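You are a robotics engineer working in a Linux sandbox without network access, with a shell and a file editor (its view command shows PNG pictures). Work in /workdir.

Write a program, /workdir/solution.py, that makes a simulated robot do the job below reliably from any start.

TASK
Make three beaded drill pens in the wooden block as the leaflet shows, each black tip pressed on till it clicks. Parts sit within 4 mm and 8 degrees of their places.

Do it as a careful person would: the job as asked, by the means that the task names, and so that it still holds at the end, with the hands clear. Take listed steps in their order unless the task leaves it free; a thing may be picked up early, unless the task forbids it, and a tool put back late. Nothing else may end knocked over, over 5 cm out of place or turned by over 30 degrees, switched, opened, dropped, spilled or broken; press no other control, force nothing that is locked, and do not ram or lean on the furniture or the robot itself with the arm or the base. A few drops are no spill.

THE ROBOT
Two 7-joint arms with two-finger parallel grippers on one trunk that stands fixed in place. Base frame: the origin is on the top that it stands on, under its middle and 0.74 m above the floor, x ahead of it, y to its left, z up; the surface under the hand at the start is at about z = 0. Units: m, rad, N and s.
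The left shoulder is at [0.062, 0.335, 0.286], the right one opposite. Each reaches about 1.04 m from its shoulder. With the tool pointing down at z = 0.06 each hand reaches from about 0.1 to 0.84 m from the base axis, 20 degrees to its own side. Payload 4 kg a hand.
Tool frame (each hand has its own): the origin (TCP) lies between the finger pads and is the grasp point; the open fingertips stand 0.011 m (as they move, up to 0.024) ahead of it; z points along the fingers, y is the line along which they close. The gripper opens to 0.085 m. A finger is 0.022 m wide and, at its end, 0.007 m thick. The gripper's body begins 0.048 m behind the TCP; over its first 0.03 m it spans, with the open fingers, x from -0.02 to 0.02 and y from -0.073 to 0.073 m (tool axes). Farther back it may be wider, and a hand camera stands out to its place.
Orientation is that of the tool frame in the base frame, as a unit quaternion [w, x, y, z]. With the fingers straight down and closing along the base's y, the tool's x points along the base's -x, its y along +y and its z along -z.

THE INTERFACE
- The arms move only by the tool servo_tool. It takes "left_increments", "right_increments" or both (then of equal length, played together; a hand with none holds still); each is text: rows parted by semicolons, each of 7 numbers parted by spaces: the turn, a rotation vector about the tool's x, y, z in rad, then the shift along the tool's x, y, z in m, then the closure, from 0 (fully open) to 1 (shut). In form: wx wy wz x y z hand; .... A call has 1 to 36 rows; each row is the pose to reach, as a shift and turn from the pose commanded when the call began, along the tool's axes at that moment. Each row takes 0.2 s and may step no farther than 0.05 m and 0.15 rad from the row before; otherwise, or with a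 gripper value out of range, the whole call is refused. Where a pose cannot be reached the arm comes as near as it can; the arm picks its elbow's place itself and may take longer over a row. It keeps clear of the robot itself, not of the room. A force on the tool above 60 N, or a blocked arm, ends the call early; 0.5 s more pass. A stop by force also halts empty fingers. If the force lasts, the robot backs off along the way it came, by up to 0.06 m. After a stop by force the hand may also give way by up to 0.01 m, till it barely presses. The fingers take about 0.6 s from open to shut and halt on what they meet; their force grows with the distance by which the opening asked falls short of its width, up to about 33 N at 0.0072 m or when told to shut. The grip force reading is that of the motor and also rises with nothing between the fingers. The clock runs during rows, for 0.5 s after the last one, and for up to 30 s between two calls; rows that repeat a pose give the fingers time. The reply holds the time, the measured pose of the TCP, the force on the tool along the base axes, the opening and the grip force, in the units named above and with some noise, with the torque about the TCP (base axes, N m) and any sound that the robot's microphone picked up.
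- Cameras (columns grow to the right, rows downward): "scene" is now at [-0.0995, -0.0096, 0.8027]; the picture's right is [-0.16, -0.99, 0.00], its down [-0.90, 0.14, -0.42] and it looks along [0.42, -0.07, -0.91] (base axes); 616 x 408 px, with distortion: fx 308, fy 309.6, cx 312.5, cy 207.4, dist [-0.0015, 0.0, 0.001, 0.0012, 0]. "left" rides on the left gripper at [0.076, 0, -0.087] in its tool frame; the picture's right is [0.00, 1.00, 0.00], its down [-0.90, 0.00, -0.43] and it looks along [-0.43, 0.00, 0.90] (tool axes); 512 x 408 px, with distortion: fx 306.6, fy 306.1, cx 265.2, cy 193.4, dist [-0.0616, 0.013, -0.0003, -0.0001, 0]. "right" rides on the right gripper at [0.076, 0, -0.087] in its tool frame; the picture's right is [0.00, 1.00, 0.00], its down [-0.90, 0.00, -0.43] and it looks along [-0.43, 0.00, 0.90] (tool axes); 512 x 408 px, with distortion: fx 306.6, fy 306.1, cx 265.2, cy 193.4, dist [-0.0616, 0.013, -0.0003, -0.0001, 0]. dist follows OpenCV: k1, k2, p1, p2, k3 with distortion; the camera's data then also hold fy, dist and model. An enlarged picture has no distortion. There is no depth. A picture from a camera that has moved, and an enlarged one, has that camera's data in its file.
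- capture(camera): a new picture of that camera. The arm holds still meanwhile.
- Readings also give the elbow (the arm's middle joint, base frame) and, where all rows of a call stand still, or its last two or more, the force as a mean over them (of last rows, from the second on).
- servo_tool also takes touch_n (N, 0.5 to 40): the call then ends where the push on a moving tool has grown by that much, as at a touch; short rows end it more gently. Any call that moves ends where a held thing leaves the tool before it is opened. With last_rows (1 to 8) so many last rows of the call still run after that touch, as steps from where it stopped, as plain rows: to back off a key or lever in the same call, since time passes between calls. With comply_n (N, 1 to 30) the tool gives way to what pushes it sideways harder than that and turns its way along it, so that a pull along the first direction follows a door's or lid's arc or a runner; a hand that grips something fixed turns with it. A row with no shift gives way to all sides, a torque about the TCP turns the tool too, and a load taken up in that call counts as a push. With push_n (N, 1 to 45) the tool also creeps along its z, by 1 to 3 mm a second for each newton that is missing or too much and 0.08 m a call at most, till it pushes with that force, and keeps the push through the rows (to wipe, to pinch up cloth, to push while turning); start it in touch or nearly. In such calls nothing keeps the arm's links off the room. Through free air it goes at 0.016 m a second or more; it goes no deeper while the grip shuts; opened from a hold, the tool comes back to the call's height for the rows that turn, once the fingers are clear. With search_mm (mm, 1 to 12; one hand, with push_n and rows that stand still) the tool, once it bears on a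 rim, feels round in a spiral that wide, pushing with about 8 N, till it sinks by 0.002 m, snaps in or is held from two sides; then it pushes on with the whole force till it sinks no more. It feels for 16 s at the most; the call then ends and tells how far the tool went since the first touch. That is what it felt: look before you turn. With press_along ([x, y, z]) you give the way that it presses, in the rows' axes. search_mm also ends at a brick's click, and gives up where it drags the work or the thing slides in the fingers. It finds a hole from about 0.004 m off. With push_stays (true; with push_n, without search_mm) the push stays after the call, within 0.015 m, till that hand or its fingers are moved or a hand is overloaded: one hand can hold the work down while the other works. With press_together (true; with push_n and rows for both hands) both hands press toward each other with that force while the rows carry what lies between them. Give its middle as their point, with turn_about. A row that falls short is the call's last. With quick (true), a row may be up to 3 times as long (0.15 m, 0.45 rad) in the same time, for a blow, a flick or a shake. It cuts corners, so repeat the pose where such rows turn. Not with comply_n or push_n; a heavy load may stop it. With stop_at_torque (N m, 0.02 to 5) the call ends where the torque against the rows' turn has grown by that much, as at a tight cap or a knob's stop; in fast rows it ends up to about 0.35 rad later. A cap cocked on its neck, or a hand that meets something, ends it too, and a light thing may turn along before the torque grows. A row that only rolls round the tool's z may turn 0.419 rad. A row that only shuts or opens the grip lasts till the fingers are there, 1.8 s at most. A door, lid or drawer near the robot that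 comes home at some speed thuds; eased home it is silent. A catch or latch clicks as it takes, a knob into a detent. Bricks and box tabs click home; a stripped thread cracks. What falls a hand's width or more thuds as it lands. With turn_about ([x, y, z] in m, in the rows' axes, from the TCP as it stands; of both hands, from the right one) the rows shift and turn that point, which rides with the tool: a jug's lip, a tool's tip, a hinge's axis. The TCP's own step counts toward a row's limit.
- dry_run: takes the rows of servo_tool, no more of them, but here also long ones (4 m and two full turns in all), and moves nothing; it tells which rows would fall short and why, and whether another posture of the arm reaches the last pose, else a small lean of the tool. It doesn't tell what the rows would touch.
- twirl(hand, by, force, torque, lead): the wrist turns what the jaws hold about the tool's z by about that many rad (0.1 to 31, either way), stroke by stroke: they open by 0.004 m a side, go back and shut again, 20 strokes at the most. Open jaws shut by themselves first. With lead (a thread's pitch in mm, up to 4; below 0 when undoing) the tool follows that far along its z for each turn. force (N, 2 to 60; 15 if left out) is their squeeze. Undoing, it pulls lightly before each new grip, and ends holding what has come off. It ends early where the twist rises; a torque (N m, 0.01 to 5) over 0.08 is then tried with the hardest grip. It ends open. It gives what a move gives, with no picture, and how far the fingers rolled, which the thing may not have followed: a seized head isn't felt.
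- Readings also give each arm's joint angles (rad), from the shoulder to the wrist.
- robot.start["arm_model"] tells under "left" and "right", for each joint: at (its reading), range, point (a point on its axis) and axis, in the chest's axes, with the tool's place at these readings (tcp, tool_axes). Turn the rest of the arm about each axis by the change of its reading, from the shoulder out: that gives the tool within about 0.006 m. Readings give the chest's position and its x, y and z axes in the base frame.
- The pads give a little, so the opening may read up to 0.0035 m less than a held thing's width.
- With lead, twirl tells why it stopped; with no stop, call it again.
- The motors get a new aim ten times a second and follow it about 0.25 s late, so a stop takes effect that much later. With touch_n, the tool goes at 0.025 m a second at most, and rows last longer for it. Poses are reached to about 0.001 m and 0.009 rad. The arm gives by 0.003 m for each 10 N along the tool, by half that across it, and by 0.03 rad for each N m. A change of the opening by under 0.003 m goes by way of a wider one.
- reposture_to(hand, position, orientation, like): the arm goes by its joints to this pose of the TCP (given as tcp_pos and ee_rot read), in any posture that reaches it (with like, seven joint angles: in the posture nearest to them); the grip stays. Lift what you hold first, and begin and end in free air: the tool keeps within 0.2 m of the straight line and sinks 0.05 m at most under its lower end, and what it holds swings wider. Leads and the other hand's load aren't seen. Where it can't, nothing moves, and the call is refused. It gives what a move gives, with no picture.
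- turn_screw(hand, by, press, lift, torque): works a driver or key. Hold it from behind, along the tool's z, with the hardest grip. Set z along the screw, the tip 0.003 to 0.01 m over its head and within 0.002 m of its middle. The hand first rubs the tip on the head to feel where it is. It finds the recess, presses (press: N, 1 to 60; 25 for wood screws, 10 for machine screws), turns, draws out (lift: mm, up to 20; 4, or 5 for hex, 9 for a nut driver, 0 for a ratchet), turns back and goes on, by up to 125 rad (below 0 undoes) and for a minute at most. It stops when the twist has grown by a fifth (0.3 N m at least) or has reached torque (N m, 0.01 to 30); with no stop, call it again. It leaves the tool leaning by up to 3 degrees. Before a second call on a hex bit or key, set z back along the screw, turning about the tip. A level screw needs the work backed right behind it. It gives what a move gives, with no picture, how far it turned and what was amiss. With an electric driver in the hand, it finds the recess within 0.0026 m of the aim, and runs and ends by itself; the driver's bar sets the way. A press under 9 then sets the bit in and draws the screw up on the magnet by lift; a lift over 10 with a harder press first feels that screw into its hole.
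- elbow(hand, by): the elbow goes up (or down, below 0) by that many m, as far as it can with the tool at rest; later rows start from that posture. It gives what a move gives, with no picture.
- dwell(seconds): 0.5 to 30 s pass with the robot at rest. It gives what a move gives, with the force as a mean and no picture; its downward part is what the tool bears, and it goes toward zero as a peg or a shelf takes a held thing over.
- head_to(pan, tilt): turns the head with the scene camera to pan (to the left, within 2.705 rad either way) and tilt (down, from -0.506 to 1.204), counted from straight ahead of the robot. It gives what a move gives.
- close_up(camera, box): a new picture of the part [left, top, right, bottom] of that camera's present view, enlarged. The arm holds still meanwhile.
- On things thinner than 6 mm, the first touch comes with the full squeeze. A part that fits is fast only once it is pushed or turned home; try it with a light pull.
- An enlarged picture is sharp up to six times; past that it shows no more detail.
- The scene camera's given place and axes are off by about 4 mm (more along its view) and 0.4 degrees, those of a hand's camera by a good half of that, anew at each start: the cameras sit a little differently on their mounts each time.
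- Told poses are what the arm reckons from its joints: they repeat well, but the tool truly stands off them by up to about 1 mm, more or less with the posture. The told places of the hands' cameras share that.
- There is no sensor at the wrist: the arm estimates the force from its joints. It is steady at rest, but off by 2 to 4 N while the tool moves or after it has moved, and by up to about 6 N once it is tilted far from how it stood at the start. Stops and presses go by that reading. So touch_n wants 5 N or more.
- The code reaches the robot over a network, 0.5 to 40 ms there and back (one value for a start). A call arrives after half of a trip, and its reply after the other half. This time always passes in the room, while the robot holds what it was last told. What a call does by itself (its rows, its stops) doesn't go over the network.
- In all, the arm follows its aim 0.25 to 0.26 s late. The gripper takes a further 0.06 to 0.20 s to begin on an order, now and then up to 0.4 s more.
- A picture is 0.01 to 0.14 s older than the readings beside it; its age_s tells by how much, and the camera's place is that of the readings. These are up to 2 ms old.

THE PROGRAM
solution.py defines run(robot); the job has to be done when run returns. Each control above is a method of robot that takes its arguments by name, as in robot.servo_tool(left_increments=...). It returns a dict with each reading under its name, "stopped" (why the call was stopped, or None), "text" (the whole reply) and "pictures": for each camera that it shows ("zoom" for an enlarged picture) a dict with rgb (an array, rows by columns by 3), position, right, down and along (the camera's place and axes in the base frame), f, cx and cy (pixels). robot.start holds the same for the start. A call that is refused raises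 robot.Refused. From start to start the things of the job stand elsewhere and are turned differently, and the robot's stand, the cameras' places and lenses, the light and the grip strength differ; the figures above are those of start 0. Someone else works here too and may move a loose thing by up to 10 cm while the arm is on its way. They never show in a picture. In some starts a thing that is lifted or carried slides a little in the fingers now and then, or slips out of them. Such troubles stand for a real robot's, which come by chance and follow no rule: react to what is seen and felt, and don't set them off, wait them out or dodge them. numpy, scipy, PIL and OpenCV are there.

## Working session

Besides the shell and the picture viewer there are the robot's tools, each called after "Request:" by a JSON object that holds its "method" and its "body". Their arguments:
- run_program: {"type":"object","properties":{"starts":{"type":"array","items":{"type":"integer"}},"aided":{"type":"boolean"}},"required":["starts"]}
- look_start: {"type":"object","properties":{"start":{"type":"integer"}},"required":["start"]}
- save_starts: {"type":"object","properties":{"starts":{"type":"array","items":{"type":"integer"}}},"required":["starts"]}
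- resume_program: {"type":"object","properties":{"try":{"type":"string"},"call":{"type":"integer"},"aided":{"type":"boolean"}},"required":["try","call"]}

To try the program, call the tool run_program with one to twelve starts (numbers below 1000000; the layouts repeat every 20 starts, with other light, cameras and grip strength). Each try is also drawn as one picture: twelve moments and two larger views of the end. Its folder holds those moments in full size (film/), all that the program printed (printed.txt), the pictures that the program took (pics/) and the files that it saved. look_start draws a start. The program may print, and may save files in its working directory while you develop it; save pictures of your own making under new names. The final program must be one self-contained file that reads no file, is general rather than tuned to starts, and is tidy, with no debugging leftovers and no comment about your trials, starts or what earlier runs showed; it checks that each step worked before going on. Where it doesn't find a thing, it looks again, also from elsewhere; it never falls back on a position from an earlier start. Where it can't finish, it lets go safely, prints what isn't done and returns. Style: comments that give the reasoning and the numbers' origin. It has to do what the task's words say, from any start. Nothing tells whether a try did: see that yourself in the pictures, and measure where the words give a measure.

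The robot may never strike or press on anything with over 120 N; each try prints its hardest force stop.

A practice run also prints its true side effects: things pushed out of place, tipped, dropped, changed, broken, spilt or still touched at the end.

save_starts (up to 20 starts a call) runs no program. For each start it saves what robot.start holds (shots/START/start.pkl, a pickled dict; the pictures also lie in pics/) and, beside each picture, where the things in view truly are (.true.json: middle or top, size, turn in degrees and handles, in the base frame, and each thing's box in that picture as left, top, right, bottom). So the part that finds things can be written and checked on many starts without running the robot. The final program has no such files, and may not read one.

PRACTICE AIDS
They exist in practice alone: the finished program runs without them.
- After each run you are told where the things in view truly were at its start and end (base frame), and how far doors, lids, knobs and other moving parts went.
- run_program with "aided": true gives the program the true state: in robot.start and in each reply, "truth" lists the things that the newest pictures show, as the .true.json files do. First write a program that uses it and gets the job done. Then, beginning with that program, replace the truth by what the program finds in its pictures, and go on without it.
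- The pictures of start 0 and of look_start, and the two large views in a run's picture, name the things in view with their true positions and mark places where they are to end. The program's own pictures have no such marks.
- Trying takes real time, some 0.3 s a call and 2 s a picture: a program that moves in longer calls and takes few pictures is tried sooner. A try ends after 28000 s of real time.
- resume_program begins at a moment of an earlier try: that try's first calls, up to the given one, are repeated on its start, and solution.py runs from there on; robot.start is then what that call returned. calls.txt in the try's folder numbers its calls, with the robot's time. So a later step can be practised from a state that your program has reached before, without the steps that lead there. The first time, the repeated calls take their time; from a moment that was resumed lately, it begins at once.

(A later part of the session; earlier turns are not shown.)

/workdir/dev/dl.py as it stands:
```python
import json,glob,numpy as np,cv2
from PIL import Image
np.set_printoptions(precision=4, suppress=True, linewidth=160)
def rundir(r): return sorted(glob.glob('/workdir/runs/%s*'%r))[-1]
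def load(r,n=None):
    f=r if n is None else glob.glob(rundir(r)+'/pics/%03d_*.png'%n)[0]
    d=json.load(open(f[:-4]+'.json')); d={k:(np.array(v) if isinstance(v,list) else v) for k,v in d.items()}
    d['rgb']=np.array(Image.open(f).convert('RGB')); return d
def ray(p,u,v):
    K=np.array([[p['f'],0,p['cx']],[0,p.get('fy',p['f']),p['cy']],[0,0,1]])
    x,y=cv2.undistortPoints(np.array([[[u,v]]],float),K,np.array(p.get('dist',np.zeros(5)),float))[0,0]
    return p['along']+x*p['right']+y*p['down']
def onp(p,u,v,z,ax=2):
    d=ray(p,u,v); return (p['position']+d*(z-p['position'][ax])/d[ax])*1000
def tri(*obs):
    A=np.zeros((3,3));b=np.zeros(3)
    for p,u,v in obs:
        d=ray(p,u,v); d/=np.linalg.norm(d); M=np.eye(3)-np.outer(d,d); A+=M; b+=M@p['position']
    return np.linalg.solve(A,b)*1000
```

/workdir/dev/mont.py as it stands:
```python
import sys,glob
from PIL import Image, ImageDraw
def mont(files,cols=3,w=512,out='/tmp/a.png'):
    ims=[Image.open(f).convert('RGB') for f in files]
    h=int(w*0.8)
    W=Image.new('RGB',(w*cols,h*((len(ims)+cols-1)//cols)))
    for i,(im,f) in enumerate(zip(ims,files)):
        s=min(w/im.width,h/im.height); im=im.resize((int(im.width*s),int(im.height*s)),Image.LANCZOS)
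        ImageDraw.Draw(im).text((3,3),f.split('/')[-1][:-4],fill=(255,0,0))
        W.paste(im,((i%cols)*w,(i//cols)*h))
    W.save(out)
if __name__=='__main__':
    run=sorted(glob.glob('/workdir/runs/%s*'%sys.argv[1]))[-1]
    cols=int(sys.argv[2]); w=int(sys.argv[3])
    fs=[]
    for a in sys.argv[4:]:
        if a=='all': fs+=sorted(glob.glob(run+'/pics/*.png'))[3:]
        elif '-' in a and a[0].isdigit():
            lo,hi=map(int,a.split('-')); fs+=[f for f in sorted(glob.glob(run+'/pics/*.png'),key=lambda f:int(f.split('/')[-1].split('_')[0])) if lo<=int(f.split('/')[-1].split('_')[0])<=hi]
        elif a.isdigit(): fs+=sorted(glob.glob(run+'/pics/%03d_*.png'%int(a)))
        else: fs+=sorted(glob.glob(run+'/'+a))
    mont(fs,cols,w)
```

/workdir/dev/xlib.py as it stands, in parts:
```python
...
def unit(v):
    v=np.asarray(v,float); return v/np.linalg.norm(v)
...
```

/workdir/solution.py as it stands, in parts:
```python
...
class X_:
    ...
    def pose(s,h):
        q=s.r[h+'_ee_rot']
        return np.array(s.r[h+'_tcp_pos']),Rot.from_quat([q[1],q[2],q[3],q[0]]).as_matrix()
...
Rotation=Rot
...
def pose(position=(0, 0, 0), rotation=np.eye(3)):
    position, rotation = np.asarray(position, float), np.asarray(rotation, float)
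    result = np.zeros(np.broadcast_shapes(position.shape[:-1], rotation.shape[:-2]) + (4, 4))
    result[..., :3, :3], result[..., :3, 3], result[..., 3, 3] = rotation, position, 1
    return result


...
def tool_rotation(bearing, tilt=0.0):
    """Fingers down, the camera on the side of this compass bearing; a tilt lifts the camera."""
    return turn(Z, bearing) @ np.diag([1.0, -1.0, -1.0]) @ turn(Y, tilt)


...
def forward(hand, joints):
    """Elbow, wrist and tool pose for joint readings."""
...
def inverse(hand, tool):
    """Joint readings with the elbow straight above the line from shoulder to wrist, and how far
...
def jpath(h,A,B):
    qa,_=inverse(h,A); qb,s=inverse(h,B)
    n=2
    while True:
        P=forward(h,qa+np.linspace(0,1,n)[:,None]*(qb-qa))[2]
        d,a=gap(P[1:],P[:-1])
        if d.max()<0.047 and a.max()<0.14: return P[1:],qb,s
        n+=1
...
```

Request:
{"method": "run_program", "body": {"starts": [0]}}

```text
start 0: the program ran to its end; ended at 131 s after 50 calls; force stops 0; side effects: none; picture: runs/006_start0/film.png
truly, at the start (base frame, m): silver pen barrel middle [0.286, 0.275, 0.034], turned 90.0 degrees; lilac pen grip middle [0.086, 0.166, 0.017], turned -54.0 degrees; red bead middle [0.453, -0.026, 0.017], turned -158.0 degrees; orange bead middle [0.401, -0.334, 0.016], turned 102.0 degrees; yellow bead middle [0.188, 0.011, 0.008], turned -10.0 degrees; silver pen barrel middle [0.286, 0.215, 0.034], turned 90.0 degrees; lilac pen grip middle [0.404, 0.202, 0.026], turned 116.0 degrees; green bead middle [0.374, -0.118, 0.017], turned -35.0 degrees; teal bead middle [0.234, -0.224, 0.016], turned 14.0 degrees; blue bead middle [0.452, -0.1, 0.017], turned -24.0 degrees; silver pen barrel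 middle [0.286, 0.155, 0.034], turned 90.0 degrees; lilac pen grip middle [0.421, 0.355, 0.026], turned 168.0 degrees; purple bead middle [0.143, -0.265, 0.008], turned -125.0 degrees; pink bead middle [0.402, 0.042, 0.016], turned -179.0 degrees; white bead middle [0.424, 0.076, 0.017], turned 164.0 degrees; black placer tip middle [0.379, -0.253, 0.021], turned -96.0 degrees
truly, at the end (base frame, m): silver pen barrel middle [0.286, 0.275, 0.034], turned 90.0 degrees; lilac pen grip middle [0.086, 0.166, 0.017], turned -54.0 degrees; red bead middle [0.453, -0.026, 0.017], turned -158.0 degrees; orange bead middle [0.401, -0.334, 0.016], turned 102.0 degrees; yellow bead middle [0.188, 0.011, 0.008], turned -10.0 degrees; silver pen barrel middle [0.286, 0.215, 0.034], turned 90.0 degrees; lilac pen grip middle [0.404, 0.202, 0.026], turned 116.0 degrees; green bead middle [0.374, -0.118, 0.017], turned -35.0 degrees; teal bead middle [0.234, -0.224, 0.016], turned 14.0 degrees; blue bead middle [0.452, -0.1, 0.017], turned -24.0 degrees; silver pen barrel middle [0.286, 0.155, 0.034], turned 90.0 degrees; lilac pen grip middle [0.421, 0.355, 0.026], turned 168.0 degrees; purple bead middle [0.143, -0.265, 0.008], turned -125.0 degrees; pink bead middle [0.402, 0.042, 0.016], turned -179.0 degrees; white bead middle [0.424, 0.076, 0.017], turned 164.0 degrees; black placer tip middle [0.379, -0.253, 0.021], turned -96.0 degrees
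spare 0.64 err 1.2 5 dq [-0.02 -0.   -0.02  0.    0.01 -0.   -0.01] de [ 2. -8.  1.] None
r [ 0.44 -0.01  0.17] n 5 dt 1.5 spare 0.53 err 0.9 6 dq [-0.25  0.04 -0.38 -0.01  0.26 -0.09 -0.22] de [ 27. -57.  -6.] None
r [ 0.35 -0.29  0.23] n 9 dt 2.3 spare 0.39 err 1.4 14 dq [-0.06 -0.   -0.05  0.    0.   -0.01  0.01] de [ 4. -8.  0.] None
r [ 0.31 -0.34  0.16] n 25 dt 6.4 spare 0.01 err 0.5 8 dq [-0.34  0.02 -0.37 -0.01  0.05  0.05 -0.05] de [ 17. -25.  -1.] None
r [ 0.38 -0.03  0.26] n 8 dt 2.1 spare 0.66 err 2.1 9 dq [-0.5   0.09 -0.68 -0.02  0.23  0.16 -0.21] de [ 77. -27. -11.] None
r [0.43 0.07 0.21] n 24 dt 5.9 spare 0.69 err 1.2 3 dq [-0.05  0.   -0.08 -0.    0.05  0.   -0.03] de [ 12. -12.  -1.] None
r [ 0.33 -0.37  0.27] n 15 dt 3.5 spare 0.47 err 1.2 8 dq [ 0.14 -0.01  0.17  0.01 -0.03  0.01  0.05] de [3. 8. 0.] None
r [ 0.43 -0.32  0.23] n 5 dt 2.3 spare 0.62 err 1.3 8 dq [ 0.03  0.    0.04 -0.   -0.01  0.    0.02] de [ 2. -2. -0.] None
r [ 0.4  -0.35  0.35] n 7 dt 2.7 spare 0.50 err 1.0 6 dq [-0.03 -0.   -0.03  0.    0.   -0.    0.  ] de [-1. -6.  1.] None
l [0.22 0.1  0.2 ] n 9 dt 2.5 spare 0.45 err 1.3 6 dq [ 0.81  0.11  1.04  0.02 -0.24  0.13  0.35] de [-60. -80. -15.] None
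l [0.25 0.   0.25] n 3 dt 1.3 spare 0.28 err 1.3 7 dq [ 0.36  0.04  0.6   0.02 -0.2   0.14  0.25] de [-51. -65. -12.] None
l [0.35 0.22 0.12] n 14 dt 3.4 spare 0.41 err 1.0 10 dq [ 0.32  0.02  0.44  0.01 -0.23 -0.06  0.27] de [-34. -47.  -6.] None
l [0.4  0.35 0.35] n 13 dt 3.2 spare 0.50 err 1.5 9 dq [ 0.79 -0.01  0.86  0.03 -0.04 -0.    0.06] de [ -2. -17.   1.] None
trunk left hand would fall short: row 10 (row 10: the arm would meet the robot's body; short by 0.01 m and 0.0 rad; no clear posture reaches the last pose from here; it does with the tool turned by [-0.192, 0.192, 0.0] rad about the base axes) 1.1745905876159668
trunkside left hand would fall short: row 7 (row 7: the arm would meet the robot's body; short by 0.02 m and 0.0 rad; no clear posture reaches the last pose from here) 0.8765466213226318
obase left hand would fall short: row 1, 2, 3, 4, 5, 6, 7, 8, 9 (row 1: the arm would meet the other arm; short by 0.04 m and 0.0 rad; no clear posture reaches the last pose from here) 0.8480725288391113
own left hand would fall short: row 8, 9 (row 8: joint 4 at its end (1 is at the shoulder); short by 0.009 m and 0.0 rad; no clear posture reaches the last pose from here; it does with the tool turned by [0.262, 0.0, 0.0] rad about the base axes) 0.48786211013793945
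```

```bash
cd /workdir; d=$(ls -d runs/* | tail -1); cat $d/printed.txt | head -26 | cut -c1-300; python3 dev/mont.py 006 3 512 all
```

```text
l [0.37 0.03 0.16] n 22 dt 5.6 spare 0.38 err 0.5 7 dq [-0.42  0.09 -0.62 -0.01  0.39  0.05 -0.36] de [ 71.  65. -15.] None
l [0.45 0.19 0.26] n 25 dt 6.1 spare 0.22 err 0.5 7 dq [ 0.1  -0.    0.18  0.01 -0.07  0.02  0.09] de [ -4. -18.  -0.] None
l [ 0.4  -0.02  0.28] n 6 dt 1.7 spare 0.60 err 0.4 7 dq [ 0.11  0.    0.17 -0.   -0.07  0.01  0.07] de [ -9. -10.  -1.] None
l [0.28 0.1  0.15] n 19 dt 4.4 spare 0.32 err 1.2 2 dq [-0.33  0.03 -0.4  -0.01  0.15  0.01 -0.17] de [31. 29. -3.] None
l [0.46 0.23 0.25] n 27 dt 6.4 spare 0.64 err 0.8 4 dq [ 0.4   0.03  0.55  0.01 -0.2  -0.08  0.2 ] de [-30. -51.  -5.] None
l [0.24 0.25 0.23] n 18 dt 4.2 spare 0.18 err 0.5 6 dq [ 0.44 -0.03  0.36  0.01  0.09  0.   -0.13] de [18. 36. -2.] None
l [0.33 0.33 0.29] n 6 dt 2.0 spare 0.27 err 1.5 8 dq [ 1.29 -0.23  0.93  0.02  0.41 -0.18 -0.55] de [-54. 151. -26.] None
l [0.44 0.01 0.24] n 13 dt 5.0 spare 0.68 err 0.9 4 dq [ 0.14  0.    0.22  0.01 -0.11  0.    0.09] de [-14. -17.  -1.] None
l [0.41 0.01 0.28] n 4 dt 2.1 spare 0.78 err 1.2 4 dq [ 0.25  0.01  0.35  0.01 -0.13 -0.05  0.12] de [-25. -17.  -2.] None
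l [0.21 0.09 0.18] n 6 dt 1.8 spare 0.27 err 1.3 6 dq [ 0.18 -0.01  0.19  0.01 -0.03 -0.01  0.03] de [-3. -1.  1.] None
l [0.36 0.04 0.25] n 8 dt 2.1 spare 0.42 err 1.2 6 dq [ 0.29  0.03  0.48  0.   -0.2  -0.05  0.21] de [-48. -34.  -8.] None
l [ 0.3  -0.05  0.24] n 13 dt 3.1 spare 0.31 err 1.0 5 dq [ 0.09 -0.    0.1   0.01 -0.02 -0.02  0.02] de [-1. -0.  0.] None
l [0.32 0.36 0.22] n 24 dt 5.9 spare 0.51 err 0.4 9 dq [ 0.67  0.1   0.92  0.02 -0.22 -0.03  0.37] de [  -2. -107.  -17.] None
l [0.47 0.36 0.22] n 17 dt 3.9 spare 0.50 err 1.0 7 dq [ 0.82  0.53  1.6   0.02 -1.03  0.03  1.07] de [  -2. -256. -145.] None
l [0.4  0.35 0.35] n 14 dt 3.4 spare 0.50 err 1.4 10 dq [ 1.12  0.02  1.24  0.04 -0.09 -0.    0.14] de [ -1. -35.  -1.] None
r [ 0.33 -0.15  0.27] n 16 dt 3.7 spare 0.57 err 0.4 5 dq [-0.2   0.01 -0.22 -0.    0.03 -0.   -0.03] de [  7. -12.   0.] None
r [ 0.39 -0.35  0.17] n 16 dt 3.8 spare 0.34 err 0.7 10 dq [-0.62  0.16 -0.84 -0.03  0.42 -0.14 -0.45] de [ -47. -117.  -26.] None
r [ 0.45 -0.36  0.15] n 8 dt 2.1 spare 0.28 err 0.7 2 dq [-0.53  0.12 -0.75 -0.02  0.44  0.08 -0.44] de [  -0. -110.  -20.] None
r [0.46 0.03 0.3 ] n 11 dt 2.7 spare 0.49 err 1.8 4 dq [-0.32  0.08 -0.61 -0.02  0.32  0.16 -0.2 ] de [ 77. -37. -17.] None
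r [ 0.42 -0.13  0.18] n 7 dt 2.1 spare 0.60 err 0.5 3 dq [-0.48  0.09 -0.68 -0.02  0.35  0.05 -0.33] de [ 52. -78. -14.] None
r [ 0.27 -0.16  0.22] n 8 dt 2.1 spare 0.18 err 0.9 3 dq [-0.83  0.06 -0.87 -0.02  0.07  0.05 -0.08] de [ 33. -10.  -1.] None
r [ 0.46 -0.17  0.19] n 31 dt 7.3 spare 0.64 err 1.2 5 dq [-0.02 -0.   -0.02  0.    0.01 -0.   -0.01] de [ 2. -8.  1.] None
r [ 0.44 -0.01  0.17] n 5 dt 1.5 spare 0.53 err 0.9 6 dq [-0.25  0.04 -0.38 -0.01  0.26 -0.09 -0.22] de [ 27. -57.  -6.] None
r [ 0.35 -0.29  0.23] n 9 dt 2.3 spare 0.39 err 1.4 14 dq [-0.06 -0.   -0.05  0.    0.   -0.01  0.01] de [ 4. -8.  0.] None
r [ 0.31 -0.34  0.16] n 25 dt 6.4 spare 0.01 err 0.5 8 dq [-0.34  0.02 -0.37 -0.01  0.05  0.05 -0.05] de [ 17. -25.  -1.] None
r [ 0.38 -0.03  0.26] n 8 dt 2.1 spare 0.66 err 2.1 9 dq [-0.5   0.09 -0.68 -0.02  0.23  0.16 -0.21] de [ 77. -27. -11.] None
```

```bash
cd /workdir; cat > /tmp/c.py <<'EOF'
exec(open('solution.py').read())
import re
L=[l for l in open('runs/006_start0/printed.txt') if l[:2] in('l ','r ')]
obs=[np.array(re.findall(r'dq \[(.*?)\]',l)[0].split(),float) for l in L]
rng=np.random.default_rng(0); seq=[]
for h,sg in (('left',1),('right',-1)):
    A=pose([0.40,0.3 if h=='left' else -0.35,0.35],tool_rotation(0 if h=='left' else 1.57)); qa=inverse(h,A)[0]
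    for k in range(15):
        while k<14:
            B=pose([rng.uniform(0.2,0.47),sg*rng.uniform(-0.1,0.38),rng.uniform(0.15,0.3)],tool_rotation(rng.uniform(-3.14,3.14),rng.choice([0,0,0.5,-0.5])))
            if inverse(h,B)[1]>0: break
        if k==14: B=pose([0.40,sg*0.35,0.35],tool_rotation(0))
        P,qb,_=jpath(h,A,B); qe=qb+obs[len(seq)]; seq.append((h,qa,P,qe,qb)); A=B; qa=qe
def step(h,q,T,W,g):
    Q=q+np.vstack([np.zeros(7),np.eye(7)*1e-5]); E,_,F=forward(h,Q)
    J=np.vstack([(F[1:,:3,3]-F[0,:3,3]).T,Rotation.from_matrix(F[1:,:3,:3]@F[0,:3,:3].T).as_rotvec().T])/1e-5
    e=np.r_[T[:3,3]-F[0,:3,3],Rotation.from_matrix(T[:3,:3]@F[0,:3,:3].T).as_rotvec()]
    Jp=(W[:,None]*J.T)@np.linalg.inv((J*W)@J.T+1e-6*np.eye(6))
    return q+Jp@e+(np.eye(7)-Jp@J)@(g[0]*(E[1:,2]-E[0,2])/1e-5-g[1]*q)
for W,g in ((np.ones(7),(0,0)),(np.ones(7),(0.1,0)),(np.ones(7),(0,0.01)),(np.ones(7),(0,0.03)),(np.array([1,1,1,1,2,2,2.]),(0,0))):
    err=[]
    for h,qa,P,qe,qb in seq:
        q=qa.copy()
        for T in P:
            for _ in range(2): q=step(h,q,T,W,g)
        err.append(np.linalg.norm(forward(h,q)[0]-forward(h,qe)[0]))
    print(W,g,(np.array(err)*1000).round().astype(int), np.mean(err))
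print([int(1000*np.linalg.norm(forward(h,qb)[0]-forward(h,qe)[0])) for h,qa,P,qe,qb in seq])
EOF
python3 /tmp/c.py
```

```text
[1. 1. 1. 1. 1. 1. 1.] (0, 0) [ 10   2   3   6   5   8   9 193   2   6  10   3  11  15  32   4  92  10   8   8  15   3   7   0   5  14   3   6   0   0] 0.016364973068869117
[1. 1. 1. 1. 1. 1. 1.] (0.1, 0) [ 12   5   2   6   5   8  11 194   2   6  11   2  13  44  20   4  93  12  11  13  15   0   7   1   5  15   4   6   0   0] 0.017672016979528114
[1. 1. 1. 1. 1. 1. 1.] (0, 0.01) [  9  11   2   7  12  17  17 217   7   5  28  10  52  62  16   4  90  11  13  15  16  15  10   3   7  17  10   7   1   0] 0.023041273271244982
[1. 1. 1. 1. 1. 1. 1.] (0, 0.03) [ 10  21   8  15  22  31  35 245  21  11  54  28  91 152  19   4  88  13  27  26  18  30  18   8   9  21  21   8   2   0] 0.03513034503829516
[1. 1. 1. 1. 2. 2. 2.] (0, 0) [ 26  32  12  27  49   7  28 107  13   8  23   9  20  74  74   3 126  16  32  25  13  27  25  11  14  15  30  16   5   1] 0.028883907544913285
[93, 24, 19, 37, 63, 37, 161, 28, 35, 9, 63, 6, 112, 294, 36, 9, 127, 107, 84, 90, 34, 3, 57, 4, 25, 78, 12, 14, 3, 0]
```

View /tmp/a.png

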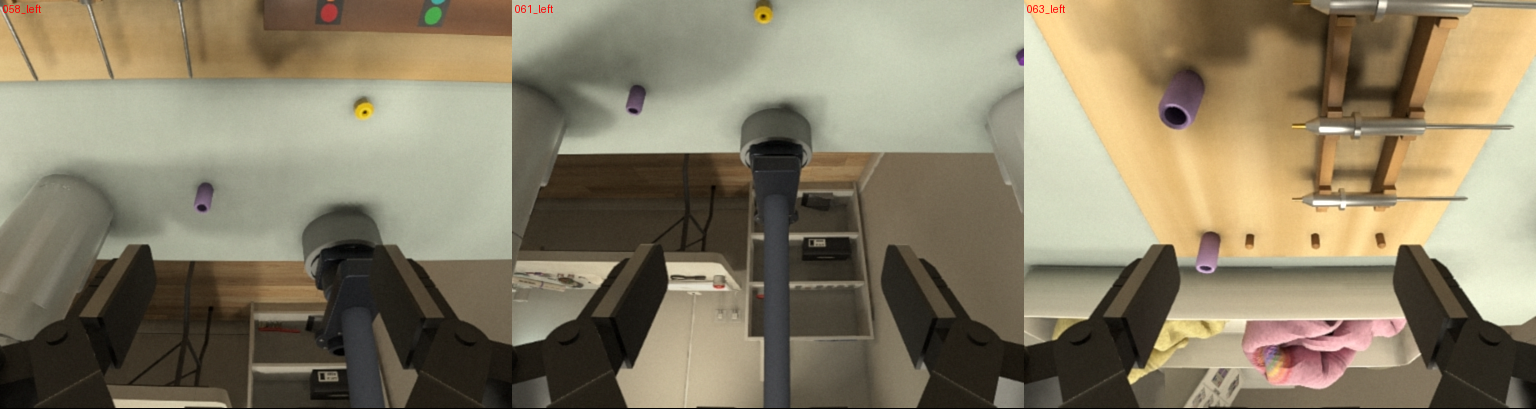

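```bash
cd /workdir; cat > dev/p3_view.py <<'EOF'


class View:
    """A picture with its camera. The correction moves the told camera pose to the true one."""

    def __init__(self, picture, correction=np.eye(4)):
        self.rgb = picture["rgb"]
        axes = np.column_stack([picture["right"], picture["down"], picture["along"]])
        self.told = pose(picture["position"], Rotation.from_matrix(axes).as_matrix())
        self.frame = self.told @ correction
        self.focal = np.array([picture["f"], picture.get("fy", picture["f"])])
        self.centre = np.array([picture["cx"], picture["cy"]])
        self.distortion = np.array(picture.get("dist", np.zeros(5)), float)
        self.size = np.array(self.rgb.shape[1::-1])

    @property
    def position(self):
        return self.frame[:3, 3]

    def depth(self, points):
        return (np.asarray(points) - self.position) @ self.frame[:3, 2]

    def scale(self, point):
        """Pixels per metre at this point."""
        return self.focal[0] / max(self.depth(point), 1e-3)

    def project(self, points):
        local = (np.asarray(points) - self.position) @ self.frame[:3, :3]
        flat = local[..., :2] / np.maximum(local[..., 2:], 1e-3)
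        if self.distortion.any():
            k1, k2, p1, p2, k3 = self.distortion
            x, y = flat[..., 0], flat[..., 1]
            r2 = np.minimum(x * x + y * y, 3.0)
            radial = 1 + r2 * (k1 + r2 * (k2 + r2 * k3))
            flat = np.stack([x * radial + 2 * p1 * x * y + p2 * (r2 + 2 * x * x),
                             y * radial + p1 * (r2 + 2 * y * y) + 2 * p2 * x * y], -1)
        return flat * self.focal + self.centre

    def ray(self, pixel):
        flat = (np.asarray(pixel, float) - self.centre) / self.focal
        if self.distortion.any():
            flat = cv2.undistortPoints(flat.reshape(-1, 1, 2), np.eye(3), self.distortion).reshape(flat.shape)
        return unit(np.concatenate([flat, np.ones_like(flat[..., :1])], -1) @ self.frame[:3, :3].T)

    def at_height(self, pixel, height):
        ray = self.ray(pixel)
        return self.position + ray * (height - self.position[2]) / ray[..., 2:]

    def inside(self, pixels, border=0):
        return np.all((pixels >= border) & (pixels <= self.size - 1 - border), axis=-1)
EOF
cat > /tmp/g.py <<'EOF'
exec(open('/workdir/dev/dl.py').read())
np.set_printoptions(precision=1)
a,b,c=load('006',58),load('006',61),load('006',63); s=load('/workdir/shots/0/pics/000_scene.png')
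W=np.hstack([cv2.resize(a['rgb'][190:408,270:430],None,fx=3,fy=3,interpolation=cv2.INTER_CUBIC),cv2.resize(b['rgb'][90:308,190:350],None,fx=3,fy=3,interpolation=cv2.INTER_CUBIC)])
Image.fromarray((255*(W/255)**0.6).astype(np.uint8)).save('/tmp/a.png')
print('peg',[onp(c,u,v,0.009) for u,v in ((226,237),(291,237),(356,237))],[onp(c,u,v,0.355,1) for u,v in ((226,246),(292,246),(358,246))])
print('tray',onp(c,256,266,0),onp(c,256,318,0.432,1),onp(c,256,296,0.432,1))
print('disc',onp(b,264,107,0),onp(b,229,130,0),onp(b,299,130,0))
print('bracket',tri((b,241,157),(s,287,273)),tri((b,287,157),(s,308,271)), onp(b,264,157,0,1), onp(b,264,400,0.0,0),onp(b,264,200,0.0,0), onp(b,251,300,0,0),onp(b,277,300,0,0))
print('pole',[onp(s,u,v,0,0) for u,v in ((295,296),(311,296),(275,405),(330,405))], [onp(a,u,v,0.,1) for u,v in ((349,320),(358,400),(385,400),(338,262),(335,300))])
EOF
python3 /tmp/g.py
```

```text
peg [array([385.4, 359.8,   9. ]), array([323.9, 360.6,   9. ]), array([261.5, 361.9,   9. ])] [array([383.9, 355. ,  21.9]), array([324.2, 355. ,  22.5]), array([264.1, 355. ,  23.3])]
tray [359.  433.3   0. ] [358.3 432.   60. ] [358.5 432.   36.5]
disc [48.7  1.2  0. ] [-0.8 52.1  0. ] [ -1.6 -49.6   0. ]
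bracket [73.  25.  91.1] [ 70.1 -25.   89.7] [2946.7    0.  1848.6] [  0.    2.7 334.1] [  0.    1.7 111.6] [  0.   17.  235.3] [  0.  -12.5 235.5]
pole [array([  0. ,   8.3, 204. ]), array([  0. , -22.2, 174.3]), array([   0. , -117.4, 1677.5]), array([   0. ,    9.7, 1527.5])] [array([-37.6,   0. , 101.8]), array([-61.8,  -0. , 180.2]), array([ 23.7,   0. , 199. ]), array([-35.8,   0. ,  20.7]), array([-89.,   0.,  49.])]
```

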